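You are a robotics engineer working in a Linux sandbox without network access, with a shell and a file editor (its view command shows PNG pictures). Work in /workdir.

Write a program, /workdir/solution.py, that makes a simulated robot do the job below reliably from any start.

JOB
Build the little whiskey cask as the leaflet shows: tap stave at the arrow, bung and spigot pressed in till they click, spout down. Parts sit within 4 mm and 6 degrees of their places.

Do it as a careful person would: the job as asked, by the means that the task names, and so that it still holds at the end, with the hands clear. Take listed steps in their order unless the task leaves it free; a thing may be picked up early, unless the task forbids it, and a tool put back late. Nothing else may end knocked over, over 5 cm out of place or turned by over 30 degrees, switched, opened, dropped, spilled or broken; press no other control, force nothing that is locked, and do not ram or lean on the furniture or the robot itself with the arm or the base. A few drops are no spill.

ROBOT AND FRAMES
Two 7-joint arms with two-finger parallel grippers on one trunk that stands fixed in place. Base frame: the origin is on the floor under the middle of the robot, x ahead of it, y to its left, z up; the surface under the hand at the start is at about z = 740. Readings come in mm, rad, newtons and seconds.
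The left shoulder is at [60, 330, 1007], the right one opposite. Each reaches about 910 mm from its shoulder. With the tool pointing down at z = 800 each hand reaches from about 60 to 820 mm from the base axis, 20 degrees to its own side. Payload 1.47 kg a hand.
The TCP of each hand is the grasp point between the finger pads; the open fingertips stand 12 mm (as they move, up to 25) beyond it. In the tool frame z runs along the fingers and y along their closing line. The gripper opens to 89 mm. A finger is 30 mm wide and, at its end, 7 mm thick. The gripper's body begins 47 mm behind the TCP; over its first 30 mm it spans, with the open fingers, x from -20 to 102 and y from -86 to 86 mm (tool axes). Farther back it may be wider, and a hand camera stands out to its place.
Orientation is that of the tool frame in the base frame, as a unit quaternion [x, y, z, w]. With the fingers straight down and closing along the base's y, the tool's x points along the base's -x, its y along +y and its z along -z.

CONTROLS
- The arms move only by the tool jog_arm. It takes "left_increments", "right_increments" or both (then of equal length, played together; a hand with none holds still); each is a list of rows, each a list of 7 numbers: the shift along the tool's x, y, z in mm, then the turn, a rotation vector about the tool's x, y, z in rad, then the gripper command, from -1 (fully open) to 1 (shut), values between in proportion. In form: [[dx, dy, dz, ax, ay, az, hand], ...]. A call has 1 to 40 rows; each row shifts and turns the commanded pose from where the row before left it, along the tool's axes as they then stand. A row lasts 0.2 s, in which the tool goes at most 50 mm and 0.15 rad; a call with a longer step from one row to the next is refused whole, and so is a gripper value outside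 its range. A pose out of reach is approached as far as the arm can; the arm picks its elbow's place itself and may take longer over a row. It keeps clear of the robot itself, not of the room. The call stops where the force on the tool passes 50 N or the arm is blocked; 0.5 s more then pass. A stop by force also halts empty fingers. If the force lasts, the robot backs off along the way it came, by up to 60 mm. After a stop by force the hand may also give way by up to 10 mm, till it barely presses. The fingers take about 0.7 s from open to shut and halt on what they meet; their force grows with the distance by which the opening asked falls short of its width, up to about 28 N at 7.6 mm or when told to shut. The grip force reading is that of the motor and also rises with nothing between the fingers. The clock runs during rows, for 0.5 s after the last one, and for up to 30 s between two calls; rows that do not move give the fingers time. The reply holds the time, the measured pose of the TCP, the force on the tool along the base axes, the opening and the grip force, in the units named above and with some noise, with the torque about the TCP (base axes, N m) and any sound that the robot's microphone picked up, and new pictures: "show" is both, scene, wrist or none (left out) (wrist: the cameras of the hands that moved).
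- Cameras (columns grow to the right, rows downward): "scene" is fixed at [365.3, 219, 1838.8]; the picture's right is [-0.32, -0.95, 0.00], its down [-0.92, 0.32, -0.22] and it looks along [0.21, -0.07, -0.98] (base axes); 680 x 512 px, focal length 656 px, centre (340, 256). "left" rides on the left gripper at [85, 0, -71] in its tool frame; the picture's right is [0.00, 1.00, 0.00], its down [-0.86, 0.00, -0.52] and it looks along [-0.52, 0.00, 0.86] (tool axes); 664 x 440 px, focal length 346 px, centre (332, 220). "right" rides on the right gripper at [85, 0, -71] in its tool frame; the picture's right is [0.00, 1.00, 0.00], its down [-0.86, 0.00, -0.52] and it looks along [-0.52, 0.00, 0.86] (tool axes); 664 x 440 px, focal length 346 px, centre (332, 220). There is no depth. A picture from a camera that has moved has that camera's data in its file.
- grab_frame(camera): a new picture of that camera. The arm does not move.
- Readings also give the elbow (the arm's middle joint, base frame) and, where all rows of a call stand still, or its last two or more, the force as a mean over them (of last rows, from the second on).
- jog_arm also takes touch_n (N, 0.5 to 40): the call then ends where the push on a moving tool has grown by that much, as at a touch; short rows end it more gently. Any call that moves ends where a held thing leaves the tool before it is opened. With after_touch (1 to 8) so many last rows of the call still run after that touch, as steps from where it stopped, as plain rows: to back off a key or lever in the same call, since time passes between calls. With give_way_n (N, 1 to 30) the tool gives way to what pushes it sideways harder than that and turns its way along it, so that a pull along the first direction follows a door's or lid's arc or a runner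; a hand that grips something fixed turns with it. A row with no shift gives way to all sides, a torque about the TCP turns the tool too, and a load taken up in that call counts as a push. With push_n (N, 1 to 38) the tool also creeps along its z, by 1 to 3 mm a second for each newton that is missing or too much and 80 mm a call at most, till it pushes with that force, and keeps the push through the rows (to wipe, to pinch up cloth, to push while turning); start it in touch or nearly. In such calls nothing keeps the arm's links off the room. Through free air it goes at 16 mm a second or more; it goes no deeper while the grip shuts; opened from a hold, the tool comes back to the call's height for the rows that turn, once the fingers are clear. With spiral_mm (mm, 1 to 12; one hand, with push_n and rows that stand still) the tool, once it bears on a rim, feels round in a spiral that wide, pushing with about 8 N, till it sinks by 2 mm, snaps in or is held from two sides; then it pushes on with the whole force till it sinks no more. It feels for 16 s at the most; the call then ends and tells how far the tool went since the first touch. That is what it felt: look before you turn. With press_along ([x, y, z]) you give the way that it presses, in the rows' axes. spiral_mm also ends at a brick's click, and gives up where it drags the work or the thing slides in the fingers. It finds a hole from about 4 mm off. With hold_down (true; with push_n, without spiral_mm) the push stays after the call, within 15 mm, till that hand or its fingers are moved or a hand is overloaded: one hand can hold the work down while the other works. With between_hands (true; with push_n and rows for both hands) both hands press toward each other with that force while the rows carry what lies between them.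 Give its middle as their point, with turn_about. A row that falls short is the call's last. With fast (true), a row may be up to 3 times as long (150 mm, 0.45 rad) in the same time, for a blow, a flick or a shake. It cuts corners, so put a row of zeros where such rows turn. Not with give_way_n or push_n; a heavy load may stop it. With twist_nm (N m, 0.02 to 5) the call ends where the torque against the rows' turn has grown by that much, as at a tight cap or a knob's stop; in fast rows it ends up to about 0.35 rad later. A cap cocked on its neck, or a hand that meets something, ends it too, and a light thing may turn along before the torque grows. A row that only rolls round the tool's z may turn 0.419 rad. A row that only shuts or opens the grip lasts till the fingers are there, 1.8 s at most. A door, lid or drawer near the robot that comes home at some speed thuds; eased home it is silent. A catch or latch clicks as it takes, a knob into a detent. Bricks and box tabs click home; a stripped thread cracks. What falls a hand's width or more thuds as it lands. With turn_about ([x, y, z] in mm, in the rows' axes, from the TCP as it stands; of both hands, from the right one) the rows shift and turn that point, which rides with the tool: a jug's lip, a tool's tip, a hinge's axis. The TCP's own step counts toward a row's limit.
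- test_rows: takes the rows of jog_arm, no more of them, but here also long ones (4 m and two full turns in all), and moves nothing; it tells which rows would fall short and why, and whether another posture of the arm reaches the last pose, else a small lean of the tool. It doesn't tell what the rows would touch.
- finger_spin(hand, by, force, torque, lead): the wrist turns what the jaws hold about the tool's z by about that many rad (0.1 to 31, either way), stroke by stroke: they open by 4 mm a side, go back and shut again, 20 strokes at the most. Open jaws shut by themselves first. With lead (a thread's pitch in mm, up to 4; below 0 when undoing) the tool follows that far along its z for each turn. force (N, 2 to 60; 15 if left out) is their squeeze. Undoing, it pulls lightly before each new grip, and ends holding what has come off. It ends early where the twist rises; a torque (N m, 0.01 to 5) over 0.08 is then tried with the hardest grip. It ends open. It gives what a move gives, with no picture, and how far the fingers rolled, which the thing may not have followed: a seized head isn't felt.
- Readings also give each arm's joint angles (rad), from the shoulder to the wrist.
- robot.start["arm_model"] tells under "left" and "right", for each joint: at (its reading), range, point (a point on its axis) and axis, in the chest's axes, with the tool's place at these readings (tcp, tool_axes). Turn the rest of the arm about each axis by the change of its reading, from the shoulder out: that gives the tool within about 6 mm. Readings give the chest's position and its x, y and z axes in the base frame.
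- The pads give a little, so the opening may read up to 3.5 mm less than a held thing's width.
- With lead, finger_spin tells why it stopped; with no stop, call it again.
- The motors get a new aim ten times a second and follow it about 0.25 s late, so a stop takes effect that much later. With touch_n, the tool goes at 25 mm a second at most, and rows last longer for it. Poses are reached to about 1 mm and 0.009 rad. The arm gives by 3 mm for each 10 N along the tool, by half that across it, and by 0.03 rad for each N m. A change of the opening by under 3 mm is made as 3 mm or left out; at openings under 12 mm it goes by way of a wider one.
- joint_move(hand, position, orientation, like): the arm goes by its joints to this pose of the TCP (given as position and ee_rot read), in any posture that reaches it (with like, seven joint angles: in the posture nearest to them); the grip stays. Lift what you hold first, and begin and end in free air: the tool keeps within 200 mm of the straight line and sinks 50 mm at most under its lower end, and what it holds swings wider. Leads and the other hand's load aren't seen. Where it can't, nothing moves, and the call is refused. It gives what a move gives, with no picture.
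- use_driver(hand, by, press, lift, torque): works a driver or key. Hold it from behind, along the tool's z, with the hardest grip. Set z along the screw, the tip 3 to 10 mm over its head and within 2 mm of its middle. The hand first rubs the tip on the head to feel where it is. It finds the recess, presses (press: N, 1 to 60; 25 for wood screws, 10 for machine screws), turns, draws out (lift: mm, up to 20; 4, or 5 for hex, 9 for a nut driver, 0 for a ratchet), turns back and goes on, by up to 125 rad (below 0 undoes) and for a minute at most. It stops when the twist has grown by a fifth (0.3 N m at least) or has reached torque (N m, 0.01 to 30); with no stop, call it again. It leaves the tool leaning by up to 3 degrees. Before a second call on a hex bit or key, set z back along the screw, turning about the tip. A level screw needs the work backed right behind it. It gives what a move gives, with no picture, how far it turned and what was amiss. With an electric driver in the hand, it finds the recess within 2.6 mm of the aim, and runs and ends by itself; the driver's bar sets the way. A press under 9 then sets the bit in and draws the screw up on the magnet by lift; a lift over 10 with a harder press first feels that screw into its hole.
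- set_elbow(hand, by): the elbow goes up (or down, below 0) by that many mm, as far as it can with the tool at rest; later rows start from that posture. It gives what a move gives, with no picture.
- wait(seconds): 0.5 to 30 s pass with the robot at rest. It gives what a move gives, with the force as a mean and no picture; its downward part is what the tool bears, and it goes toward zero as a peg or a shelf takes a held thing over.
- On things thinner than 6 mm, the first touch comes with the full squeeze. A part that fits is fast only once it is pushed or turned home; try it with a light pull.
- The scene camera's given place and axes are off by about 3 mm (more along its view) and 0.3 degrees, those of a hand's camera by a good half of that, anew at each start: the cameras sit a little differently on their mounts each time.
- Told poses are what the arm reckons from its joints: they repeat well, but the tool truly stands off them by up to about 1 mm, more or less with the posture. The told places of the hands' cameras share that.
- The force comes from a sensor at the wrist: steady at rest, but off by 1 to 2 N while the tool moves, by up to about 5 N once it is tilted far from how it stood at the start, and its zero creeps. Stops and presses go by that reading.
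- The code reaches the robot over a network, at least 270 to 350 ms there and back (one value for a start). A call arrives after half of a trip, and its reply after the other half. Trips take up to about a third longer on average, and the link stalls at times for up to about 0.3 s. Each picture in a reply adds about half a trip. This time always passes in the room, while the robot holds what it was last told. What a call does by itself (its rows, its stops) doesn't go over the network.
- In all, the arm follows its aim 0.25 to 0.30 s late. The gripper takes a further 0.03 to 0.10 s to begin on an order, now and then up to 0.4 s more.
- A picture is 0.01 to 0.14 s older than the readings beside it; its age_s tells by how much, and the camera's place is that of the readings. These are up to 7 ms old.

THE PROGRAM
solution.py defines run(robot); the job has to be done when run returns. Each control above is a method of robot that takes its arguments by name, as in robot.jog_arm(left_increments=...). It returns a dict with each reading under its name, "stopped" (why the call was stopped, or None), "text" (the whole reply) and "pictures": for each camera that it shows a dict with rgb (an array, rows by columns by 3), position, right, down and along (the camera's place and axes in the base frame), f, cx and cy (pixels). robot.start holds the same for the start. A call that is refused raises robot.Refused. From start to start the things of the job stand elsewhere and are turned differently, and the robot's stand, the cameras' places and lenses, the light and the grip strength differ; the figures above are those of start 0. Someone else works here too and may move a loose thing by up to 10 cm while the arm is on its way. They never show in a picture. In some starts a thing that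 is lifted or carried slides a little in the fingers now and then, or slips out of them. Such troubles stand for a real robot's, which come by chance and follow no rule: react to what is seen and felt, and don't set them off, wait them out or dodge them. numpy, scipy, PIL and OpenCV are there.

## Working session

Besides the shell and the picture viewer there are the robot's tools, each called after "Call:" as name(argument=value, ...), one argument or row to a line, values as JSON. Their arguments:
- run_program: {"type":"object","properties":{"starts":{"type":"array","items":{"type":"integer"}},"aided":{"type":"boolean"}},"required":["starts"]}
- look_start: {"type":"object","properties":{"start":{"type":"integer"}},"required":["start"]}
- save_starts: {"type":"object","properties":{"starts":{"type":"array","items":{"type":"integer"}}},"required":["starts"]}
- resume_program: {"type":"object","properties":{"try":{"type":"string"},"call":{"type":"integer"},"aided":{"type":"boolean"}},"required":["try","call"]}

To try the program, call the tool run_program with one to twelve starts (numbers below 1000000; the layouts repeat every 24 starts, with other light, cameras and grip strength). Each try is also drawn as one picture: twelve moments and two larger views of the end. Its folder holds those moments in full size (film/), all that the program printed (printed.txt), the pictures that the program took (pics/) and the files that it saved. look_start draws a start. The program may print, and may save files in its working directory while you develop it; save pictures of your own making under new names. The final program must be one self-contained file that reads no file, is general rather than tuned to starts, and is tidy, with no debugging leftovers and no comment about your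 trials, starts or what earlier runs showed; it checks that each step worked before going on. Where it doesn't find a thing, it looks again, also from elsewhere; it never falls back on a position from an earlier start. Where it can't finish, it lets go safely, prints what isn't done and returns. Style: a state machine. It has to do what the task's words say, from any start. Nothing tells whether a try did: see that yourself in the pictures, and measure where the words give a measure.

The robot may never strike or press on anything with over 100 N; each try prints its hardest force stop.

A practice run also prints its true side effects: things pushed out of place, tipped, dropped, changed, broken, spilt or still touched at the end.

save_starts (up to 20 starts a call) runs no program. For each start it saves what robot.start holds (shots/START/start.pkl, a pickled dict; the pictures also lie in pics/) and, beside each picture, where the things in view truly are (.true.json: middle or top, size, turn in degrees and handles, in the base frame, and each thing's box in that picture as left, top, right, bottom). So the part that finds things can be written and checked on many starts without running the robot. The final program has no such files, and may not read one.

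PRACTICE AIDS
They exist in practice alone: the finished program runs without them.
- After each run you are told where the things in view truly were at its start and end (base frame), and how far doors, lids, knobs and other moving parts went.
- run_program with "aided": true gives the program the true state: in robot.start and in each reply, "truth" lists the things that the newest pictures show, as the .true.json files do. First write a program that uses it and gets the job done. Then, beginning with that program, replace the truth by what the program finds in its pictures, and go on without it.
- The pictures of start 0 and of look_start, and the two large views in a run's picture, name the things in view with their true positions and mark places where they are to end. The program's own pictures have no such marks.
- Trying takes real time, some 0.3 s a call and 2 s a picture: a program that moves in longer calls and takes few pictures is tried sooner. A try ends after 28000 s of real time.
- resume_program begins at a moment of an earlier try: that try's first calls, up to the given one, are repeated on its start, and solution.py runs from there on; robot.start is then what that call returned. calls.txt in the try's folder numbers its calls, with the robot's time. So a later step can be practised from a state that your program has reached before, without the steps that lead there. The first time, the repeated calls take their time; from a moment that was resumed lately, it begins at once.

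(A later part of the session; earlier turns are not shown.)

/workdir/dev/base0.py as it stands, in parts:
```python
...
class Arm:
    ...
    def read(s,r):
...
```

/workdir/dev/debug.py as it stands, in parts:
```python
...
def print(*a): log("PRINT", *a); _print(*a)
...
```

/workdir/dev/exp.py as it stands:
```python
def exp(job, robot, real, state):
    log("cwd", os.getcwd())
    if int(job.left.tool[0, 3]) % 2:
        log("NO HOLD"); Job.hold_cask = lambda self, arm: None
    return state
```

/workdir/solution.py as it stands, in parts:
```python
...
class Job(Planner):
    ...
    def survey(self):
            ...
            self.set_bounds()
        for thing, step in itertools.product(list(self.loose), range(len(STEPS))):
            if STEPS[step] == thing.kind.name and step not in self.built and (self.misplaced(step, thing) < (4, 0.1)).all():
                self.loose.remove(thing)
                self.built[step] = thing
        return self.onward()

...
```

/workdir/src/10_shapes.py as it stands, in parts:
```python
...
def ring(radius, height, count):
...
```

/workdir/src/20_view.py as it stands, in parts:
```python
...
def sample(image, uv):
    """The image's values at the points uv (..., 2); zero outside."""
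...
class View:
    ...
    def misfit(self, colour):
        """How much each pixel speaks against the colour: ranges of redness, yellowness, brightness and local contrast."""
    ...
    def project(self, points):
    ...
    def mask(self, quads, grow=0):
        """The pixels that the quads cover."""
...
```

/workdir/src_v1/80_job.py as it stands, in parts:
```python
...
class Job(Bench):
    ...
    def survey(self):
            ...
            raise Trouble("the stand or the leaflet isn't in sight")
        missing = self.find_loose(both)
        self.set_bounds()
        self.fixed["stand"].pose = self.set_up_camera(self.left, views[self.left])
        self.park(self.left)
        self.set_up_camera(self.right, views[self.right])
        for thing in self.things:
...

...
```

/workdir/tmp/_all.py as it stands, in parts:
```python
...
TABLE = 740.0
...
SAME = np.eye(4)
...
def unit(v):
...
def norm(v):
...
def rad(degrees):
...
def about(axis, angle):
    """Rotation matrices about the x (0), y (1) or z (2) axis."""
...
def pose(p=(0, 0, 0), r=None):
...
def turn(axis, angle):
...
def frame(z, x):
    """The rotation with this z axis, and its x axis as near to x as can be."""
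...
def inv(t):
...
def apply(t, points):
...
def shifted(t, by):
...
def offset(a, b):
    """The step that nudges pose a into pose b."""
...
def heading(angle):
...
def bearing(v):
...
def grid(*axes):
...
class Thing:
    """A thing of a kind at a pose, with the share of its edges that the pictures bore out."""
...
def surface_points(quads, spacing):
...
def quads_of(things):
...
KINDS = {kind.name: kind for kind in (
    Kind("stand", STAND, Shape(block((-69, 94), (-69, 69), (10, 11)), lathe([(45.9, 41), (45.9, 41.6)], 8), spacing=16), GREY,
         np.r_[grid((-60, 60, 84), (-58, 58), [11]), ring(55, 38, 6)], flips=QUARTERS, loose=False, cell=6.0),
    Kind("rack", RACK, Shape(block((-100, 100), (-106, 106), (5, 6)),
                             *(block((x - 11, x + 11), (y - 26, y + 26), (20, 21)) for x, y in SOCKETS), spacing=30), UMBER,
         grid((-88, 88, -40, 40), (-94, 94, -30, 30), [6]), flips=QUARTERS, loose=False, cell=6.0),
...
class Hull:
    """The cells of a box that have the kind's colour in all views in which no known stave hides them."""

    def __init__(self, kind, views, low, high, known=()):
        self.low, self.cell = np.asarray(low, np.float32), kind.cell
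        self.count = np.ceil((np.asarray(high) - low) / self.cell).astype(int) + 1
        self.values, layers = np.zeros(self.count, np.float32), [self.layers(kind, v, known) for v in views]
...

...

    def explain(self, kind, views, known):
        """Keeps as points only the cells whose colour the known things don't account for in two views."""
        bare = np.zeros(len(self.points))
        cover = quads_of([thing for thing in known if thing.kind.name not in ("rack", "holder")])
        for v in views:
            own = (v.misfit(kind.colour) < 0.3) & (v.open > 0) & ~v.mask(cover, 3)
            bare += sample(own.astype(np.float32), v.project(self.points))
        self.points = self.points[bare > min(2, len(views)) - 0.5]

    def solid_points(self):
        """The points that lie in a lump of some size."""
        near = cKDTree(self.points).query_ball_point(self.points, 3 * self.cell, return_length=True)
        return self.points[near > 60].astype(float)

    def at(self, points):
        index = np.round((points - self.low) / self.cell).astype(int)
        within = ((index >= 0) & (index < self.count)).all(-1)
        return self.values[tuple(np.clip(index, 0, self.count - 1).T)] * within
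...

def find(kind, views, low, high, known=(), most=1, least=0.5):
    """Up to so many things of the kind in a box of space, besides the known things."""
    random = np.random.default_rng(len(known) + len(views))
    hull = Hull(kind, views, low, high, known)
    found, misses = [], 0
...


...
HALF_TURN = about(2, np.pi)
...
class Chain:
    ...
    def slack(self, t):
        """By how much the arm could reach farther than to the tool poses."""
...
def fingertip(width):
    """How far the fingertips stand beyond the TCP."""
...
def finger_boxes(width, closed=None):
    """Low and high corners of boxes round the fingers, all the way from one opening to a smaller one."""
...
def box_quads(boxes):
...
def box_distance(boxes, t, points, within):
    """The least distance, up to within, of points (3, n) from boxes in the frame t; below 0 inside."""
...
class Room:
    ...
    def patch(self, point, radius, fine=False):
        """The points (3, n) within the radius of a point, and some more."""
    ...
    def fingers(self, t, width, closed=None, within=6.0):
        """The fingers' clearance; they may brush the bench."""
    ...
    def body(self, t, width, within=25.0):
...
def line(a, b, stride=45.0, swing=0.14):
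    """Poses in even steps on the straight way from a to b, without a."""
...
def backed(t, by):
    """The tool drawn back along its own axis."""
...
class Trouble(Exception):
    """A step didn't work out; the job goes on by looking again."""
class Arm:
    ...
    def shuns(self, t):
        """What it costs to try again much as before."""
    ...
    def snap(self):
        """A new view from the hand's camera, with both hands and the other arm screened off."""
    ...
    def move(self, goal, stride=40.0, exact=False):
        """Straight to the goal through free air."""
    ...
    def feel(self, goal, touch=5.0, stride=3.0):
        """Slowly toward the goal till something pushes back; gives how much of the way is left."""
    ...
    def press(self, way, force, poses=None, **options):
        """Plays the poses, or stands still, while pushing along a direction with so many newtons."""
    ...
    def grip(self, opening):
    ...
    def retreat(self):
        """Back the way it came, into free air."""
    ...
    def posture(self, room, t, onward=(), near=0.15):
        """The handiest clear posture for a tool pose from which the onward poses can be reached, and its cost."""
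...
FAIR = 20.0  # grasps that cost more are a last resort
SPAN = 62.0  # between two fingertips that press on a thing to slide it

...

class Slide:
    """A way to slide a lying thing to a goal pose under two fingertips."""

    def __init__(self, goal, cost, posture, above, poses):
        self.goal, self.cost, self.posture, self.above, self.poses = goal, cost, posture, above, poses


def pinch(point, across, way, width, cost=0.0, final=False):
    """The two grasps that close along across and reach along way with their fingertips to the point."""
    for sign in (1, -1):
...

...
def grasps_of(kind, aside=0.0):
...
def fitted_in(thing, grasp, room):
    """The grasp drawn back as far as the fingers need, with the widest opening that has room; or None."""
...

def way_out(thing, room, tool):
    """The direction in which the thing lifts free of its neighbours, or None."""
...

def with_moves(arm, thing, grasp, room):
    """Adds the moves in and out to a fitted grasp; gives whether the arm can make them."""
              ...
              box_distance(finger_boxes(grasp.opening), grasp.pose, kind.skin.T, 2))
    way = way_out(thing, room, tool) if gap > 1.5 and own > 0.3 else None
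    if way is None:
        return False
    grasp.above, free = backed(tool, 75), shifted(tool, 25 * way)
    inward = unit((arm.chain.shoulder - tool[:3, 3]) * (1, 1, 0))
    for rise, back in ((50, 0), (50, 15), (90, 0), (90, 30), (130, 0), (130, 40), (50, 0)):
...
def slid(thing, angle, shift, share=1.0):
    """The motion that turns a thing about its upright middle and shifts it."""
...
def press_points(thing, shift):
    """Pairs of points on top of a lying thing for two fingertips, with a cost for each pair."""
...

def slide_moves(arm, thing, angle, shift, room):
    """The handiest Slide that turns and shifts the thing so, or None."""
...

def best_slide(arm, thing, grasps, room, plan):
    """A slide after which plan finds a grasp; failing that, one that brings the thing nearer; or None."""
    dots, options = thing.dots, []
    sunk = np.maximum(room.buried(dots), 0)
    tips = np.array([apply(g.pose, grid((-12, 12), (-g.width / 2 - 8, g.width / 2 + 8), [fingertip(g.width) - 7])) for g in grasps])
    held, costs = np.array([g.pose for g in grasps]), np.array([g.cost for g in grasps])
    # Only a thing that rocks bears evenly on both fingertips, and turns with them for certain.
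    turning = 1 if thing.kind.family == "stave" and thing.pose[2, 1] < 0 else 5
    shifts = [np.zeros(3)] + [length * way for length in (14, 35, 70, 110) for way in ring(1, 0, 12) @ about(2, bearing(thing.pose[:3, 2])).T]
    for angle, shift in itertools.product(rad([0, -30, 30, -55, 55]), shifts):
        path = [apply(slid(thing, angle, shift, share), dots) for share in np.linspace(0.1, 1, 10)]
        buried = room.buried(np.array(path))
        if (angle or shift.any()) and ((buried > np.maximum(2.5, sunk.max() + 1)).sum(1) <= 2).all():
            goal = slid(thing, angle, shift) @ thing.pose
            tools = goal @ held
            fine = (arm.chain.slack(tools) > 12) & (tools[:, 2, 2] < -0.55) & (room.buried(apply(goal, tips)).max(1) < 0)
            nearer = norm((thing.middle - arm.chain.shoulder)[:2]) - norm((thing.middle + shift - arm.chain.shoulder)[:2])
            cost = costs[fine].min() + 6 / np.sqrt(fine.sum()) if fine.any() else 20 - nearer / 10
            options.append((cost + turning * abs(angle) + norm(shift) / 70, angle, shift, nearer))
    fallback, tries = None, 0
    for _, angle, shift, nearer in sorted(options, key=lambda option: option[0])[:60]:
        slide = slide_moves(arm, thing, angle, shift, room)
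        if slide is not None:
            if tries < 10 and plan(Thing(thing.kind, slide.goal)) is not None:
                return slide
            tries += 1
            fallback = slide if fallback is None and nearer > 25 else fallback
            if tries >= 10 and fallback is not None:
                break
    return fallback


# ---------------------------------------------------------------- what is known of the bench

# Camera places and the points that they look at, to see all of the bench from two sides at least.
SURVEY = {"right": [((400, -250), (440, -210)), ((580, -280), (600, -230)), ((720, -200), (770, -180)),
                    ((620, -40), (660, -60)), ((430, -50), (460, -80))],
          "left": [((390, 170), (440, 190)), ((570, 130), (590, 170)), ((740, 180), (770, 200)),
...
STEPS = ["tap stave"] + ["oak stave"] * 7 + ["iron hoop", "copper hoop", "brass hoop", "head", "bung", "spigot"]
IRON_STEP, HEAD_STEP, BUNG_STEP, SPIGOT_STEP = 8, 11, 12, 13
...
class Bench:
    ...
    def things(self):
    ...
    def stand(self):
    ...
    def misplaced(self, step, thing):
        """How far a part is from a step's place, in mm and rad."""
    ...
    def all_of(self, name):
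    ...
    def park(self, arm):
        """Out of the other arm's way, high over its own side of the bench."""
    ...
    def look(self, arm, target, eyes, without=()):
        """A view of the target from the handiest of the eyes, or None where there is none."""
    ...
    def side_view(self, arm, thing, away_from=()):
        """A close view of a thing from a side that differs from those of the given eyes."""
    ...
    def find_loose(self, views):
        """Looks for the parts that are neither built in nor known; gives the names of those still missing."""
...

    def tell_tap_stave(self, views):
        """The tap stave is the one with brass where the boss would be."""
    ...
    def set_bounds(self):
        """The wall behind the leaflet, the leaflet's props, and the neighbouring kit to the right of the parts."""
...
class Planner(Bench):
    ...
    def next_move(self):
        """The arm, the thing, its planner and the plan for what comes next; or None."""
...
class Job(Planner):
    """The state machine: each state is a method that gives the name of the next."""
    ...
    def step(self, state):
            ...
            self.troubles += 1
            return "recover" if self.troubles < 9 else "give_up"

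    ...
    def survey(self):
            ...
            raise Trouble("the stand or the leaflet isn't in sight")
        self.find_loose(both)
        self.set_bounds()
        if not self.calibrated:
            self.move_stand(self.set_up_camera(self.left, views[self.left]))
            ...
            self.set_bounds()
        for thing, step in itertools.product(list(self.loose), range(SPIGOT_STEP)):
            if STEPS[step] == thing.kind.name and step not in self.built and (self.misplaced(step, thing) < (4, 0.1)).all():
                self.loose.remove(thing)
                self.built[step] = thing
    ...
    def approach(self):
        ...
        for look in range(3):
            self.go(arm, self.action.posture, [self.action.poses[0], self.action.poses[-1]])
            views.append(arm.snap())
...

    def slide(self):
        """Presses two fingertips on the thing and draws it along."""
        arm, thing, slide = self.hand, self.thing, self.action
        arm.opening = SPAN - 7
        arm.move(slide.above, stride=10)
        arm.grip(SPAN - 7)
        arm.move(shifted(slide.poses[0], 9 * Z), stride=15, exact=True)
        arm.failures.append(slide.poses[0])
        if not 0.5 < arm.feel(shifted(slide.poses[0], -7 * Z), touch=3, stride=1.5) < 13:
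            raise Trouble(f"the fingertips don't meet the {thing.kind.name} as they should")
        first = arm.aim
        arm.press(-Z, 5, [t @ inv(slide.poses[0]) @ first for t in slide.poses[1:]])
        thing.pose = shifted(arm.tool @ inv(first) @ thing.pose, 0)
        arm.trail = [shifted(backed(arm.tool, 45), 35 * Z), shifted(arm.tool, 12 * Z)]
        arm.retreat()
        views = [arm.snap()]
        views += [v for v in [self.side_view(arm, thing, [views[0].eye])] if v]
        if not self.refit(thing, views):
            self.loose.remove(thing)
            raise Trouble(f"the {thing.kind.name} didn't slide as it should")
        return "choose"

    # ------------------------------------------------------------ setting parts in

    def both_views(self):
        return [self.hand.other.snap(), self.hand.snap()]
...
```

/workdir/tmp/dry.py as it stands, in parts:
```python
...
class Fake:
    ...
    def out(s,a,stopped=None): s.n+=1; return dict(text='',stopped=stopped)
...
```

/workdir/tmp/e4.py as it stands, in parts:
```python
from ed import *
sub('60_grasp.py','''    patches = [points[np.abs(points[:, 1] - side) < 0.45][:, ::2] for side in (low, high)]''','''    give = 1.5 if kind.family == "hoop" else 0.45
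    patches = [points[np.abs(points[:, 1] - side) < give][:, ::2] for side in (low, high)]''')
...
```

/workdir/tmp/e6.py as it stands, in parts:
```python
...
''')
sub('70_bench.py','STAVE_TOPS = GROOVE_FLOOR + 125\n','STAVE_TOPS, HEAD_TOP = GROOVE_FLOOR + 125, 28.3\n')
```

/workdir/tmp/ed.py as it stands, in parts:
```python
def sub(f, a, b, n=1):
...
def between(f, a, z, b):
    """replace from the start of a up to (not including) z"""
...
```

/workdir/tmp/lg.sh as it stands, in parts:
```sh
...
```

View /workdir/tmp/a.png

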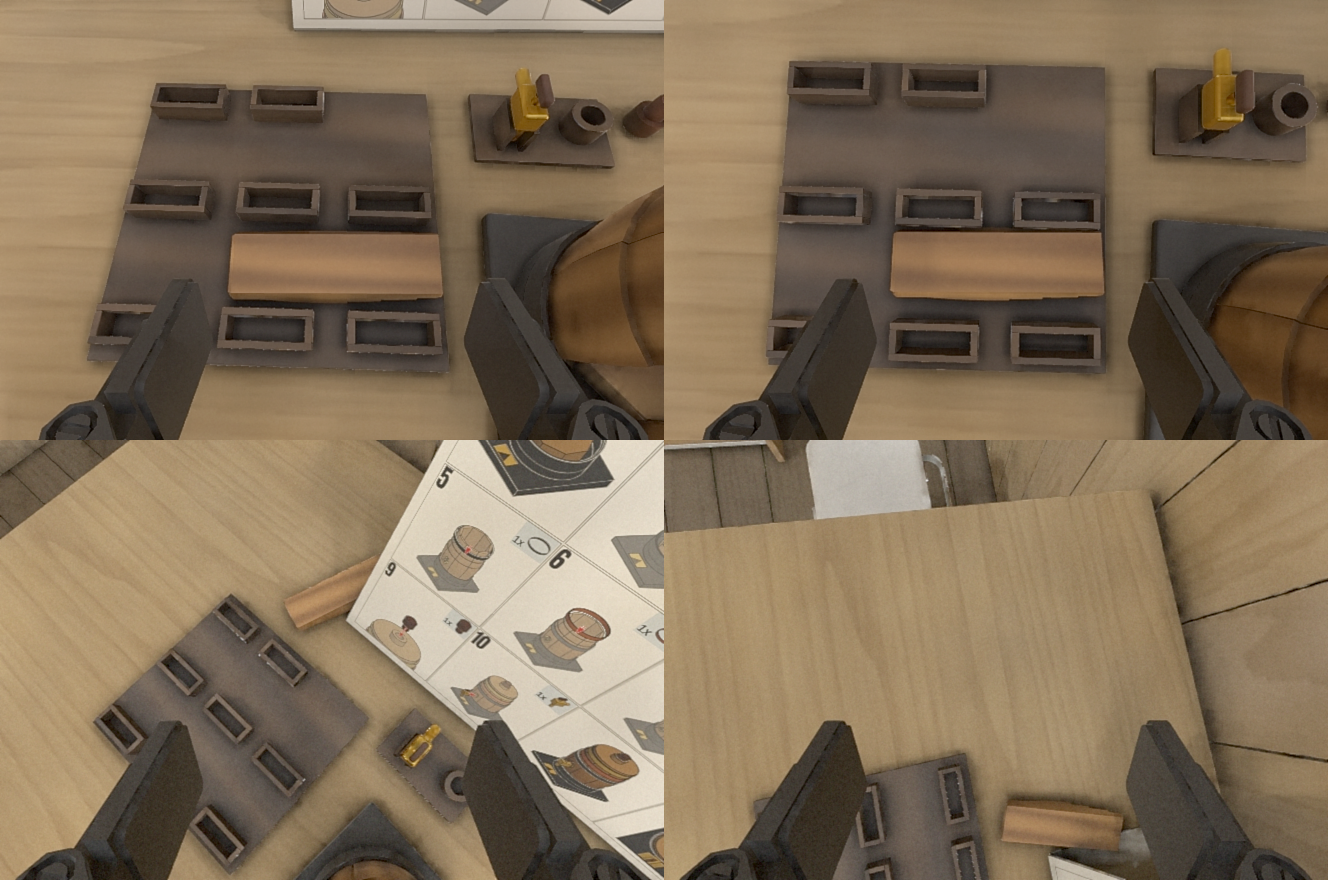

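```bash
cd /workdir; for r in 316 318; do W=170 bash tmp/lg.sh 022_start$r 0 1300 | grep -E "SLIDE|refit oak" | grep -A1 SLIDE | grep -v "^--" | cut -c1-125; done; cd tmp; cat > x1.py <<'E'
from st import *
import collections
run='022_start320';j,st=state(run,states(run)[-2]);th=j.all_of('stave')[0];a=j.left
print(th.pose.round(2),j.fixed['leaflet'].pose[:3,3].round(),bearing(j.fixed['leaflet'].pose[:3,0]).round(2))
room=j.room(a,[th],alone=True);C=collections.Counter()
for g in grasps_of(th.kind):
    t=th.pose@g.pose
    if t[2,2]>-.25: continue
    if a.chain.slack(t@pose(-3*Z))<=0: C['reach']+=1;continue
    if room.body(backed(t,12),g.width+5,5)<=0: C['body']+=1;continue
    f=fitted_in(th,g,room)
    if f is None: C['fit']+=1;continue
    tool=th.pose@f.pose
    print(f.pose[:3,3].round(),f.pose[:3,2].round(2),round(f.width,1),round(f.cost,1),'gap',round(min(room.body(backed(tool,by),f.opening) for by in (0,35,70)),1),'out',way_out(th,room,tool),with_moves(a,th,f,room))
print(C)
E
python3 x1.py | tail -20
```

```text
[464] TAKE left oak stave [492. 308. 755.] tilt 90 cost 0.2 SLIDE [34.7 -104.4 0. 0. 0. 0.]
[477] refit oak stave False 0.80 [526.9 202.8 745.1] tilt 89.9 [0. 0. 0. 0. 0. -0.] ERR [35.9 -105.2 -8.9]
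[505] TAKE left oak stave [490. 307. 755.] tilt 90 cost 0.2 SLIDE [40. -102.5 0. 0. 0. 0.]
[518] refit oak stave False 0.77 [529.5 203.1 744.9] tilt 89.9 [0. 0. 0. -0. 0. -0.] ERR [39.5 -104.9 -9.1]
[546] TAKE left oak stave [489. 307. 754.] tilt 90 cost 0.5 SLIDE [-44.9 100.4 0. 0. 0. 0.]
[558] refit oak stave False 0.77 [443.2 408.4 742.9] tilt 90.3 [0. 0. 0. 0. -0. -0.] ERR [-46.8 101.4 -11.1]
[586] TAKE left oak stave [488. 307. 754.] tilt 90 cost 0.5 SLIDE [40.4 -102.3 0. 0. 0. 0.]
[598] refit oak stave False 0.78 [528.4 202.8 744.5] tilt 90.4 [0. 0. 0. -0. -0. -0.] ERR [39.4 -104.2 -9.5]
[626] TAKE left oak stave [488. 306. 754.] tilt 90 cost 0.6 SLIDE [44.7 -100.5 0. 0. 0. 0.]
[638] refit oak stave False 0.76 [532.5 205.1 745.3] tilt 89.8 [0. 0. 0. -0. 0. 0.] ERR [43.5 -99.9 -9.7]
[778] TAKE left oak stave [647. 251. 754.] tilt 89 cost 0.3 SLIDE [1.1 110. 0. 0. 0. 0.]
[788] refit oak stave False 0.73 [647.7 361.2 742.2] tilt 89.5 [0. 0. 0. 0. 0. 0.] ERR [-41.3 86.2 -7.8]
[910] TAKE right copper hoop [740. -100. 747.] tilt 0 cost 0.2 SLIDE [-7.6 -11.8 0. 0. 0. 0.]
[[ -0.33   0.03   0.94 833.69]
 [ -0.94   0.07  -0.33 248.2 ]
 [ -0.08  -1.     0.   748.66]
 [  0.     0.     0.     1.  ]] [910.  12. 740.] -0.0
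[  0. -22. -53.] [0.   0.94 0.34] 41.3 4.3 gap 21.9 out None False
[  0. -22. -53.] [0.   0.94 0.34] 41.3 4.3 gap 23.0 out None False
[  0. -22. -39.] [0.   0.94 0.34] 42.3 4.4 gap 9.9 out None False
[  0. -22. -39.] [0.   0.94 0.34] 42.3 4.4 gap 23.0 out None False
[  0. -23. -27.] [0.   0.94 0.34] 43.0 5.8 gap 23.0 out None False
[  0. -22. -64.] [0.   0.77 0.64] 41.2 4.2 gap 18.1 out None False
[  0. -22. -50.] [0.   0.77 0.64] 41.6 3.7 gap 18.2 out None False
[  0. -22. -38.] [0.   0.77 0.64] 42.7 4.3 gap 19.0 out None False
[  0. -22. -30.] [0.   0.77 0.64] 43.4 6.6 gap 22.1 out None False
[  0. -26. -26.] [0.   0.77 0.64] 41.3 8.8 gap 23.0 out None False
Counter({'reach': 112, 'body': 45, 'fit': 9})
```

```bash
cd /workdir/tmp; cat > x2.py <<'E'
from ed import *
between('60_grasp','class Slide:','def pinch(','''class Slide:
    """A way to slide a lying thing to a goal pose: pushed from behind, or pressed under two fingertips."""

    def __init__(self, shift, goal, cost, posture, above, poses, opening, pushed):
        self.shift, self.goal, self.cost, self.posture, self.above = shift, goal, cost, posture, above
        self.poses, self.opening, self.pushed = poses, opening, pushed


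''')
between('60_grasp','def way_out(','def with_moves(','''def way_out(thing, room, tool, width):
    """The first shift by which the thing comes free of its neighbours: upward, or else out from under them; or None."""
    near = apply(inv(thing.pose), room.patch(thing.middle, thing.kind.size / 2 + 50, fine=True).T)
    low, high = thing.kind.box + (2.0 if thing.kind.size < 100 else 4.0) * np.array([[1], [-1]])
    if thing.kind.family == "stave":
        high[1] = 0.5
    near = near[~((near > low) & (near < high)).all(1) & (norm(near) < thing.kind.size / 2 + 55)]

    def passes(shifts):
        swept = near - (shifts @ thing.pose[:3, :3])[:, None]
        return ((swept > low) & (swept < high)).all(2).any(0).sum() < 3

    steps, ways = np.arange(3, 40, 3)[:, None], [Z, -tool[:3, 2], thing.pose[:3, 2] * np.sign(thing.pose[2, 2])]
    for way in ways[::-1] if thing.tilt < 0.3 else ways:
        if way[2] > 0.4 and passes(steps * way):
            return 25 * way
    for length, angle in itertools.product((24, 48), np.arange(8) * np.pi / 4):
        shift = length * heading(bearing(-thing.pose[:3, 0]) + angle) + Z
        if (passes(np.r_[steps / 39 * shift, shift + 2 * steps * Z])
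                and all(room.fingers(t, width) > 0.5 for t in line(tool, shifted(tool, shift), 8))):
            return shift
    return None


''')
sub('60_grasp','''    way = way_out(thing, room, tool) if gap > 1.5 and own > 0.3 else None
    if way is None:
        return False
    grasp.above, free = backed(tool, 75), shifted(tool, 25 * way)
''','''    shift = way_out(thing, room, tool, grasp.width) if gap > 1.5 and own > 0.3 else None
    if shift is None:
        return False
    grasp.above, free = backed(tool, 75), shifted(tool, shift)
''')
between('60_grasp','def slide_moves(','def best_slide(','''def drag_moves(arm, thing, angle, shift, room):
    """The handiest Slide that turns and shifts the thing so under two fingertips, or None."""
    count = int(max(norm(shift) / 3, abs(angle) / 0.055)) + 1
    motions = np.array([slid(thing, angle, shift, k / count) for k in range(count + 1)])
    options, best = [], None
    for (a, b), cost in press_points(thing, shift):
        along = unit(b - a)
        aside = unit(np.cross(along, Z))
        for lean, sign in itertools.product(rad([-52, -36, -20, 20, 36, 52]), (1, -1)):
            way = np.sin(lean) * aside + np.cos(lean) * np.cross(along, aside)
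            r = frame(way, np.cross(sign * along, way))
            tool = pose((a + b) / 2, r) @ pose((15.5 * np.sign(r[2, 0]), 0, -fingertip(SPAN - 7)))
            options.append((cost + abs(abs(lean) - 0.5) + arm.shuns(tool), motions @ tool))
    for cost, poses in sorted(options, key=lambda option: option[0]):
        if (best is None or cost < best.cost) and arm.chain.slack(poses).min() > 4:
            some = list(poses[np.unique(np.linspace(0, count, 5).astype(int))])
            above, away = (shifted(backed(t, 45), 35 * Z) for t in (poses[0], poses[-1]))
            if all(room.fingers(t, SPAN - 7) > 2 and room.body(t, SPAN - 7) > 6 for t in [above, *some, away]):
                q, extra = arm.posture(room, above, some + [away])
                if q is not None and (best is None or cost + extra < best.cost):
                    best = Slide(shift, motions[-1] @ thing.pose, cost + extra, q, above, [*poses, away], SPAN - 7, False)
    return best if best and best.cost < 6 else None


@functools.cache
def finger_ends(opening):
    points = surface_points(box_quads(finger_boxes(opening)), 2.0)
    return points[points[:, 2] > fingertip(opening) - 32]


def push_poses(stave, shift, room):
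    """Tool poses with the fingertips RUN_UP behind the end or edge of a stave, with their cost and opening."""
    way = unit(shift)
    axes = np.c_[way, np.cross(Z, way), Z]
    skin = (stave.skin - stave.middle * (1, 1, 0)) @ axes
    back = skin[skin[:, 0] < skin[:, 0].min() + 3]
    leans = rad([0, -18, 18, -34, 34, -48, 48])
    stances = [(lean, turn(1, lean), 14.0 if back[0, 0] < -40 else 45.0) for lean in leans]
    stances += [(lean, turn(0, lean) @ turn(2, np.pi / 2), 0.0) for lean in leans]
    for (lean, stance, opening), half in itertools.product(stances, (SAME, HALF_TURN)):
        r = (stance @ turn(0, np.pi) @ half)[:3, :3]
        tips = finger_ends(opening) @ r.T
        for floor in (TABLE, TABLE + 6):
            height = floor + 2.2 - tips[:, 2].min()
            level = tips[(tips[:, 2] + height > back[:, 2].min() - 3) & (tips[:, 2] + height < back[:, 2].max() + 1)]
            front = level[level[:, 0] > level[:, 0].max(initial=-np.inf) - 2]
            if len(front) and np.ptp(front[:, 1]) > 9:
                place = (back[:, 0].min() - RUN_UP - front[:, 0].max(), -(front[:, 1].min() + front[:, 1].max()) / 2, height)
                tool = pose(stave.middle * (1, 1, 0) + axes @ place, axes @ r)
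                if all(room.fingers(t, opening) > 1.5 for t in [tool, *line(tool, shifted(tool, shift + RUN_UP * way), 15)]):
                    yield abs(lean) + 20 / np.ptp(front[:, 1]), tool, opening
                    break


def push_moves(arm, stave, shift, room):
    """The handiest Slide that pushes a stave so far along or across itself, or None."""
    best = None
    for cost, start, opening in sorted(push_poses(stave, shift, room), key=lambda option: option[0]):
        cost, end = cost + arm.shuns(start), shifted(start, shift + RUN_UP * unit(shift))
        above, away = (shifted(backed(t, 25), 45 * Z) for t in (start, shifted(end, -RUN_UP * unit(shift))))
        poses = [start, end, away]
        if (best is None or cost < best.cost) and arm.chain.slack(np.array([above, *poses])).min() > 4:
            own = min(box_distance(finger_boxes(opening), inv(stave.pose) @ t, stave.kind.skin.T, 3) for t in line(above, start, 8))
            if own > 1 and all(room.body(t, opening) > 6 for t in [above, *line(start, end, 30), *poses]):
                q, extra = arm.posture(room, above, poses)
                if q is not None and (best is None or cost + extra < best.cost):
                    best = Slide(shift, shifted(stave.pose, shift), cost + extra, q, above, poses, opening, True)
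    return best if best and best.cost < 8 else None


''')
sub('60_grasp','''SPAN = 62.0''','''RUN_UP = 6.0  # between the fingertips and a thing that they are to push
SPAN = 62.0''')
between('60_grasp','def best_slide(',None,'''def best_slide(arm, thing, grasps, room, plan):
    """A slide after which plan finds a grasp; failing that, one that brings the thing nearer; or None."""
    dots, stave, options = thing.dots, thing.kind.family == "stave", []
    sunk = np.maximum(room.buried(dots), 0)
    tips = np.array([apply(g.pose, grid((-12, 12), (-g.width / 2 - 8, g.width / 2 + 8), [fingertip(g.width) - 7])) for g in grasps])
    held, costs = np.array([g.pose for g in grasps]), np.array([g.cost for g in grasps])
    # Pressed fingertips draw a thing only over the bare bench, and turn it for certain only where it rocks under both.
    on_bench = room.buried(thing.middle * (1, 1, 0) + (TABLE + 3) * Z) < 0
    turning = 1 if stave and thing.pose[2, 1] < 0 else 5
    ways = list(enumerate(ring(1, 0, 12) @ about(2, bearing(thing.pose[:3, 2])).T))
    moves = [(0, length * way, True) for length in (14, 35, 70, 110) for k, way in ways if stave and k % 3 == 0]
    moves += [(angle, shift, False) for angle in rad([0, -30, 30, -55, 55]) * (stave or np.nan) if on_bench
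              for shift in [np.zeros(3)] + [length * way for length in (14, 35, 70, 110) for _, way in ways]]
    for angle, shift, pushed in moves:
        path = [apply(slid(thing, angle, shift, share), dots) for share in np.linspace(0.1, 1, 10)]
        buried = room.buried(np.array(path))
        if (angle or shift.any()) and ((buried > np.maximum(2.5, sunk.max() + 1)).sum(1) <= 2).all():
            goal = slid(thing, angle, shift) @ thing.pose
            tools = goal @ held
            fine = (arm.chain.slack(tools) > 12) & (tools[:, 2, 2] < -0.55) & (room.buried(apply(goal, tips)).max(1) < 0)
            nearer = norm((thing.middle - arm.chain.shoulder)[:2]) - norm((thing.middle + shift - arm.chain.shoulder)[:2])
            cost = costs[fine].min() + 6 / np.sqrt(fine.sum()) if fine.any() else 20 - nearer / 10
            options.append((cost + turning * abs(angle) + norm(shift) / 70 + 2 * (not pushed), angle, shift, pushed, nearer))
    fallback, tries = None, 0
    for _, angle, shift, pushed, nearer in sorted(options, key=lambda option: option[0])[:70]:
        slide = push_moves(arm, thing, shift, room) if pushed else drag_moves(arm, thing, angle, shift, room)
        if slide is not None:
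            if tries < 12 and plan(Thing(thing.kind, slide.goal)) is not None:
                return slide
            tries += 1
            fallback = slide if fallback is None and (nearer > 25 or not on_bench and norm(shift) > 50) else fallback
            if tries >= 12 and fallback is not None:
                break
    return fallback


''')
sub('60_grasp','for angle in rad([0, -30, 30, -55, 55]) * (stave or np.nan) if on_bench','for angle in rad([0, -30, 30, -55, 55] if stave else [0]) if on_bench')
between('80_job','    def slide(self):','        views = [arm.snap()]\n        views += [v for v in [self.side_view(arm, thing, [views[0]','''    def slide(self):
        """Pushes the thing along with the fingertips, or presses them on it and draws it along."""
        arm, thing, slide = self.hand, self.thing, self.action
        start, *path, away = slide.poses
        arm.opening = slide.opening
        arm.move(slide.above, stride=10)
        arm.grip(slide.opening)
        arm.failures.append(start)
        if slide.pushed:
            arm.move(line(slide.above, start, 1)[-22], stride=15, exact=True)
            if arm.feel(start, touch=4) > 1.5:
                raise Trouble(f"the fingertips met something behind the {thing.kind.name}")
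            way = unit(slide.shift)
            thing.pose = shifted(thing.pose, way * max(0, norm(slide.shift) - arm.feel(path[0], touch=6, stride=4)))
            clear = shifted(arm.tool, -RUN_UP * way)
        else:
            arm.move(shifted(start, 9 * Z), stride=15, exact=True)
            if not 0.5 < arm.feel(shifted(start, -7 * Z), touch=3, stride=1.5) < 13:
                raise Trouble(f"the fingertips don't meet the {thing.kind.name} as they should")
            first = arm.aim
            arm.press(-Z, 5, [t @ inv(start) @ first for t in path])
            thing.pose, clear = slide.goal, shifted(arm.tool, 12 * Z)
        arm.trail = [shifted(away, (arm.tool - path[-1])[:3, 3]), clear]
        arm.retreat()
''')
sub('80_job','[self.action.poses[0], self.action.poses[-1]]','[self.action.poses[k] for k in (0, -2, -1)]',2)
# closer search
between('30_find','    def explain(','    def solid_points(','''    def explain(self, kind, views, known):
        """Keeps as points only the cells whose colour the known things don't account for in two views.

        With crowded, it drops only the cells that lie right at the known things.
        """
        if self.crowded:
            tree = cKDTree(np.concatenate([thing.dots for thing in known]))
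            self.points = self.points[tree.query(self.points, distance_upper_bound=7)[0] > 6]
            return
        bare = np.zeros(len(self.points))
        cover = quads_of([thing for thing in known if thing.kind.name not in ("rack", "holder")])
        for v in views:
            own = (v.misfit(kind.colour) < 0.3) & (v.open > 0) & ~v.mask(cover, 3)
            bare += sample(own.astype(np.float32), v.project(self.points))
        self.points = self.points[bare > min(2, len(views)) - 0.5]

''')
sub('30_find','''high, known=()):
        self.low, self.cell = np.asarray(low, np.float32), kind.cell
''','''high, known=(), crowded=False):
        self.low, self.cell, self.crowded = np.asarray(low, np.float32), kind.cell, crowded
''')
sub('30_find','known=(), most=1, least=0.5):','known=(), most=1, least=0.5, crowded=False):')
sub('30_find','Hull(kind, views, low, high, known)','Hull(kind, views, low, high, known, crowded)')
sub('70_bench','''    def tell_tap_stave(self, views):''','''    def search_cask(self, names, views):
        """Looks closely all round the cask for parts that lie on, in or against it."""
        middle, views = self.stand[:3, 3] + 70 * Z, list(views)
        for arm, angles in ((self.right, (-2.7, -1.6, -0.7)), (self.left, (2.7, 1.6, 0.7))):
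            self.park(arm.other)
            for angle in angles:
                eyes = [(middle + 270 * (np.cos(rise) * heading(angle + by) + np.sin(rise) * Z), rise + abs(by))
                        for rise in (0.75, 1.0, 1.2) for by in (0, 0.4 * np.sign(angle))]
                views += [v for v in [self.look(arm, middle, eyes, self.things)] if v]
        for name in names:
            self.loose += find(KINDS[name], views, middle - (135, 135, 70), middle + (135, 135, 135), self.things, 1, 0.45, True)

    def tell_tap_stave(self, views):''')
sub('80_job','''        self.find_loose(both)
        self.set_bounds()
        if not self.calibrated:''','''        missing = self.find_loose(both)
        self.set_bounds()
        if self.calibrated and STEPS[self.due or 0] in missing and not self.all_of(STEPS[self.due or 0]):
            self.search_cask(missing, both)
        if not self.calibrated:''')
sub('80_job','''range(SPIGOT_STEP)):
            if STEPS[step] == thing.kind.name and step not in self.built and (self.misplaced(step, thing) < (4, 0.1)).all():
''','''range(len(STEPS))):
            limits = (2 if step == SPIGOT_STEP else 4, 0.1)
            if STEPS[step] == thing.kind.name and step not in self.built and (self.misplaced(step, thing) < limits).all():
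''')
sub('80_job','self.troubles < 9 else','self.troubles < 12 else')
E
python3 x2.py; sed -i 's/"SLIDE", *deg/"SLIDE" + "P" * a.pushed, deg/' ../dev/debug.py; grep -n "SLIDE" ../dev/debug.py dry.py | cut -c1-260; sed -n 1,100p dry.py
```

```text
../dev/debug.py:101:    return s + "SLIDE %s" % deg(offset(th.pose, a.goal))
"""kinematic dry run of the state machine with perfect perception"""
from lib import *
import _all, os, traceback
class Fake:
    Refused=ValueError
    def __init__(s):
        s.start=pickle.load(open('/workdir/shots/0/start.pkl','rb')); s.n=0
    def out(s,a,stopped=None): s.n+=1; return dict(text='',stopped=stopped)
    def jog_arm(s,**k):
        a=s.job.left if 'left_increments' in k else s.job.right;t=a.aim;q=a.q
        for r in k[a.side+'_increments']:
            assert norm(np.array(r[:3]))<=50 and norm(np.array(r[3:6]))<=0.15
            b=t@pose(r[:3],Rotation.from_rotvec(r[3:6]).as_matrix())
            for u in line(t,b,15):
                q2=a.chain.follow(q,u)
                if q2 is None: put(a,q);return s.out(a,'unreachable')
                q=q2
            t=b;w=(1-r[6])*WIDE/2
        put(a,q,t);a.reading[a.side+'_width']=w if w>1 else (a.held_width if a.held else getattr(s.job.action,'width',0) if s.state=='take' else 0)
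        if s.state in('press_bung','set_spigot') and len(k[a.side+'_increments'])==1 and abs(norm(np.array(k[a.side+'_increments'][0][:3]))-2)<1e-3: return dict(heard='snap',stopped=None)
        if 'touch_n' in k and w<1 and not a.held: a.reading[a.side+'_position']=t[:3,3]-9*unit(t[:3,:3]@np.array(r[:3]));return s.out(a,'touch')
        if 'touch_n' in k and s.state=='slide': a.reading[a.side+'_position']=t[:3,3]+7*Z;return s.out(a,'touch')
        if 'push_n' in k and s.state!='slide': return dict(heard='snap',stopped=None)
        return s.out(a)
    def joint_move(s,hand,position,orientation,like):
        a=getattr(s.job,hand);put(a,np.array(like));return s.out(a)
def put(a,q,t=None):
    t=a.chain.tool(q) if t is None else t;a.reading.update({a.side+'_joint angles':q,a.side+'_position':t[:3,3],a.side+'_ee_rot':Rotation.from_matrix(t[:3,:3]).as_quat()})
class V: 
    def __init__(s,a): s.eye=(a.tool@CAMERA)[:3,3]
Arm.snap=lambda s:V(s)
def refit(s,th,*a,**k):
    if s.left.robot.state=='slide' or s.left.robot.state=='set_down':
        drop=-s.room(s.left,[th],alone=True,bounded=False).buried(th.skin).max();th.pose=shifted(th.pose,-max(drop,0)*Z)
    if s.left.robot.state in('set_bung','press_bung','set_spigot'):
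        k=[k for k,t in s.built.items() if t is th]
        if k: th.pose=s.place(k[0])
    return True
if not os.environ.get('SEE'):
    Bench.refit=refit;Bench.recheck=lambda *a,**k:True;Bench.check_load=lambda *a:None;Job.sighted=lambda *a,**k:SAME
    _all.refined=lambda kind,t,*a,**k:Thing(kind,t,1.0);_all.calibrate=lambda *a,**k:(None,SAME)
SPIGOT_SEAT=pose((6.7,24.8,34.6))
def make(lay):
    r=Fake();j=Job(r);r.job=j;r.state=None
    f=sorted(glob.glob('/workdir/tmp/dump/%d.pkl'%lay))
    if f:
        state,_,d,arms,fixed,loose,built=pickle.load(open(f[0],'rb'));un=lambda p:Thing(KINDS[p[0]],p[1],p[2])
        j.fixed={p[0]:un(p) for p in fixed};j.loose=[un(p) for p in loose];j.strays=d['strays']
    else:
        mount,K=pickle.load(open('k%d.pkl'%lay,'rb'))
        for n,t in K:
            if n in('stand','rack','holder'): j.fixed[n]=Thing(KINDS[n],t)
            elif n=='bung':
                if abs(t[2,2])<.95: t=pose(t[:3,3],frame(t[:3,2],np.cross(Z,t[:3,2])))
                j.loose.append(Thing(KINDS[n],t))
        s=tr(lay,'brass spigot')[0];sp=pose(np.r_[s['centre'][:2],774.6],about(2,rad(s['yaw']+90)))@pose((4.8,0,0))
        j.loose.append(Thing(KINDS['spigot'],sp));j.fixed['holder']=Thing(KINDS['holder'],sp@inv(SPIGOT_SEAT))
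        j.fixed['leaflet']=Thing(KINDS['leaflet'],pickle.load(open('lf%d.pkl'%lay,'rb')))
        for n,tn in(('head','cask head'),('iron hoop',)*2,('copper hoop',)*2,('brass hoop',)*2): j.loose.append(Thing(KINDS[n],pose(np.r_[tr(lay,tn)[0]['centre'][:2],740])))
        T=tr(lay,'oak stave')+tr(lay,'tap stave');F=pickle.load(open('s%d.pkl'%lay,'rb'))
        for x in T:
            f=min(F,key=lambda f:norm(f[:3,3]-x['centre']))
            if norm(f[:3,3]-x['centre'])<5: j.loose.append(Thing(KINDS[x['name']],f))
    j.set_bounds();j.calibrated=True
    for a in(j.left,j.right):
        put(a,a.chain.postures(pose((420,430*np.sign(a.chain.shoulder[1]),1030),frame(.3*X-Z,X)))[0][0]);a.aim=a.tool
    return j
def skip(j,upto):
    for k in range(upto):
        if k not in j.built:
            j.built[k]=Thing(KINDS[STEPS[k]],j.place(k))
            for t in j.all_of(STEPS[k])[:1]: j.loose.remove(t)
def dry(lay,first=0,last=14):
    j=make(lay);skip(j,first);s='%2d'%lay;t0=time.time();state='choose';bad=0
    while state not in('done','inspect') and (len(j.built)<last or state=='press_bung'):
        j.left.robot.state=state
        if state=='choose' and not j.all_of(STEPS[j.due]): skip(j,j.due+1);s+=' -';state=j.onward();continue
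        if state in('take','slide'):
            a=j.action;s+=' %s%s%s%.1f'%('R' if j.hand is j.right else '',j.thing.kind.family[:2] if j.thing.kind.family!='stave' else '','>' if state=='slide' else '!' if a.final else '~',a.cost)
        try: state=getattr(j,state)()
        except Trouble as e:
            s+=' [%s: %s %s]'%(state,e,[(t.middle.round().tolist(),round(np.degrees(t.tilt))) for t in j.all_of(STEPS[j.due or 0])] if state=='choose' else '');bad+=1
            pickle.dump((j.fixed and [(t.kind.name,t.pose) for t in j.things]),open('stuck%d.pkl'%lay,'wb'))
            for a in(j.left,j.right): a.held=None;a.trail=[];put(a,a.chain.postures(pose((420,430*np.sign(a.chain.shoulder[1]),1030),frame(.3*X-Z,X)))[0][0]);a.aim=a.tool;a.post=None
            if state=='press_bung': j.bung_home=True
            else: skip(j,j.due+1)
            state=j.onward()
        except Exception: print(traceback.format_exc()[-900:]);break
        if state=='give_up': s+=' GIVE UP';break
    print(s,'%.0fs %d calls'%(time.time()-t0,j.left.robot.n),flush=True);return j
if __name__=='__main__':
    for lay in map(int,sys.argv[3:]): dry(lay,int(sys.argv[1]),int(sys.argv[2]))
```

```bash
cd /workdir; sed -i 's/return s + "SLIDE %s" % deg(offset(th.pose, a.goal))/return s + "SLIDE %s %s" % ("push" if a.pushed else "drag", deg(offset(th.pose, a.goal)))/' dev/debug.py; cd tmp; python3 - <<'E'
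s=open('dry.py').read()
s=s.replace("if 'touch_n' in k and w<1 and not a.held:","if s.state=='slide' and s.job.action.pushed: return s.out(a)\n        if 'touch_n' in k and w<1 and not a.held:")
s=s.replace("'>' if state=='slide'","('P' if a.pushed else 'D') if state=='slide'")
open('dry.py','w').write(s)
E
ls dump; cat > x1.py <<'E'
from st import *
import time
for run,c in (('022_start322',531),('022_start322',720),('022_start316',464),('022_start318',778),('022_start320',580),('021_start273',419),('021_start273',547),('021_start273',593),('020_start244',483)):
    n=[s for s in states(run) if s<c][-1];j,st=state(run,n);t=time.time();m=j.next_move()
    if m is None: print(run,n,None);continue
    a=m[3];print(run,n,m[0].side,m[1].middle.round(),round(a.cost,1),(a.pushed,offset(m[1].pose,a.goal).round(1),a.opening,a.poses[0][:3,2].round(2)) if isinstance(a,Slide) else (a.width,(a.poses[1]-a.poses[0])[:3,3].round()),round(time.time()-t))
j,st=state('022_start319',1080);j.left.robot.state='set_spigot'
for n in (1080,1111,1180,1249,1293):
    j,st=state('022_start319',n);j.left.robot.state=st;j.action.final=True
    print(n,st,end=' ');old=Job.poke
    def poke(s,arm,p,w):
        r=old(s,arm,p,w);print('poked',w.round(1),r[:3,2].round(2),end=' ');return r
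    Job.poke=poke;print(j.step(st));Job.poke=old
E
python3 x1.py 2>&1 | tail -22
```

```text
0.pkl
1.pkl
11.pkl
15.pkl
2.pkl
3.pkl
4.pkl
9.pkl
Traceback (most recent call last):
  File "/workdir/tmp/x1.py", line 4, in <module>
    n=[s for s in states(run) if s<c][-1];j,st=state(run,n);t=time.time();m=j.next_move()
                                                                            ~~~~~~~~~~~^^
  File "/workdir/tmp/_all.py", line 2165, in next_move
    action = plan(best[3].cost) if best else plan()
                                             ~~~~^^
  File "/workdir/tmp/_all.py", line 2132, in plan_slide
    return best_slide(arm, thing, grasps_of(thing.kind), self.room(arm, [thing], alone=True), grasp_after)
  File "/workdir/tmp/_all.py", line 1682, in best_slide
    slide = push_moves(arm, thing, shift, room) if pushed else drag_moves(arm, thing, angle, shift, room)
            ~~~~~~~~~~^^^^^^^^^^^^^^^^^^^^^^^^^
  File "/workdir/tmp/_all.py", line 1644, in push_moves
    for cost, start, opening in sorted(push_poses(stave, shift, room), key=lambda option: option[0]):
                                ~~~~~~^^^^^^^^^^^^^^^^^^^^^^^^^^^^^^^^^^^^^^^^^^^^^^^^^^^^^^^^^^^^^^
  File "/workdir/tmp/_all.py", line 1627, in push_poses
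    r = (stance @ turn(0, np.pi) @ half)[:3, :3]
         ~~~~~~~~~~~~~~~~~~~~~~~~^~~~~~
ValueError: matmul: Input operand 1 has a mismatch in its core dimension 0, with gufunc signature (n?,k),(k,m?)->(n?,m?) (size 3 is different from 4)
```

```bash
cd /workdir; grep -n "HALF_TURN =" src/*.py; cd tmp; python3 - <<'E'
from ed import *
sub('60_grasp','(SAME, HALF_TURN)):\n        r = (stance @ turn(0, np.pi) @ half)','QUARTERS[::2]):\n        r = (stance @ turn(0, np.pi) @ half)')
E
python3 x1.py 2>&1 | tail -22
```

```text
src/40_arm.py:6:HALF_TURN = about(2, np.pi)
022_start322 526 left [609. 247. 753.] 1.8 (True, array([ -3., 110.,   0.,   0.,   0.,   0.]), 14.0, array([ 0.02, -0.56, -0.83])) 7
022_start322 711 left [618. 249. 753.] 35.3 (np.float64(36.29264129176287), array([ 0.,  0., 25.])) 4
022_start316 458 left [492. 309. 754.] 1.0 (True, array([-35.2, 104.2,   0. ,   0. ,   0. ,   0. ]), 14.0, array([ 0.,  0., -1.])) 4
022_start318 772 left [647. 252. 754.] 1.3 (True, array([  0.7, 110. ,   0. ,   0. ,   0. ,   0. ]), 0.0, array([ 0.,  0., -1.])) 3
022_start320 571 left [834. 248. 749.] 9.2 (np.float64(41.33831477162179), array([ 8., 23.,  1.])) 1
021_start273 413 left [774. 303. 757.] 9.0 (np.float64(41.23626585632464), array([-3., 24.,  1.])) 4
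021_start273 541 left [781. 220. 749.] 10.7 (np.float64(43.22235421540333), array([ 0.,  0., 25.])) 2
021_start273 587 left [785. 226. 749.] 0.5 (False, array([-0. ,  0. ,  0. , -0. ,  0. ,  0.5]), 55.0, array([ 0.33, -0.1 , -0.94])) 2
020_start244 480 left [493. 311. 755.] 1.4 (True, array([  34.6, -104.4,    0. ,    0. ,    0. ,    0. ]), 14.0, array([-0.1 ,  0.29, -0.95])) 5
1080 set_spigot poked [1. 0. 0.] [ 0.74  0.58 -0.33] inspect
1111 set_spigot poked [1. 0. 0.] [ 0.74  0.58 -0.33] inspect
1180 set_spigot poked [1. 0. 0.] [ 0.74  0.58 -0.33] inspect
1249 set_spigot poked [1. 0. 0.] [ 0.74  0.58 -0.33] inspect
1293 set_spigot poked [1. 0. 0.] [ 0.74  0.58 -0.33] inspect
```

```bash
cd /workdir/tmp; python3 - <<'E'
from ed import *
sub('60_grasp','''    stances = [(lean, turn(1, lean), 14.0 if back[0, 0] < -40 else 45.0) for lean in leans]
''','''    stances = [(lean, turn(1, lean), opening) for lean in leans for opening in ((0.0, 14.0) if back[0, 0] < -40 else (45.0,))]
''')
sub('60_grasp','''    dots, stave, options = thing.dots, thing.kind.family == "stave", []
''','''    stave, options = thing.kind.family == "stave", []
    dots = apply(thing.pose, thing.kind.dots * (0.85 if stave else 1, 1, 1))  # a stave's edges may brush past things
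''')
E
python3 x1.py 2>&1 | head -4; for s in 316 317 318 319 320 322; do cp ../runs/022_start$s/$(ls ../runs/022_start$s | grep state | head -1) dump/$((s%24)).pkl; done; cat dry.sh; (python3 dry.py 0 14 0 1 2 3 4 5 6 7 8 9 10 11 > dryA.txt 2>&1 &); python3 dry.py 0 14 12 13 14 15 16 17 18 19 20 21 22 23 > dryB.txt 2>&1; cat dryA.txt dryB.txt | cut -c1-420
```

```text
022_start322 526 left [609. 247. 753.] 1.8 (True, array([ -3., 110.,   0.,   0.,   0.,   0.]), 14.0, array([ 0.02, -0.56, -0.83])) 8
022_start322 711 left [618. 249. 753.] 2.4 (True, array([ -3.1, 110. ,   0. ,   0. ,   0. ,   0. ]), 0.0, array([ 0.01, -0.31, -0.95])) 8
022_start316 458 left [492. 309. 754.] 1.0 (True, array([-35.2, 104.2,   0. ,   0. ,   0. ,   0. ]), 14.0, array([ 0.,  0., -1.])) 4
022_start318 772 left [647. 252. 754.] 1.3 (True, array([  0.7, 110. ,   0. ,   0. ,   0. ,   0. ]), 0.0, array([ 0.,  0., -1.])) 3
export OMP_NUM_THREADS=1 OPENBLAS_NUM_THREADS=1
cd /workdir/tmp; python3 -c "import lib"
sed 's/^open(.*_all.py.*//' lib.py > /dev/null
(python3 dry.py $1 $2 $(seq 0 2 23) > dryA.txt 2>&1) & sleep 3; python3 dry.py $1 $2 $(seq 1 2 23) > dryB.txt 2>&1; wait; cat dryA.txt dryB.txt | sort -n -s
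Still running in the background as job /tmp/bash_jobs.1000/ee1b2c643685 (pid 11932).
```

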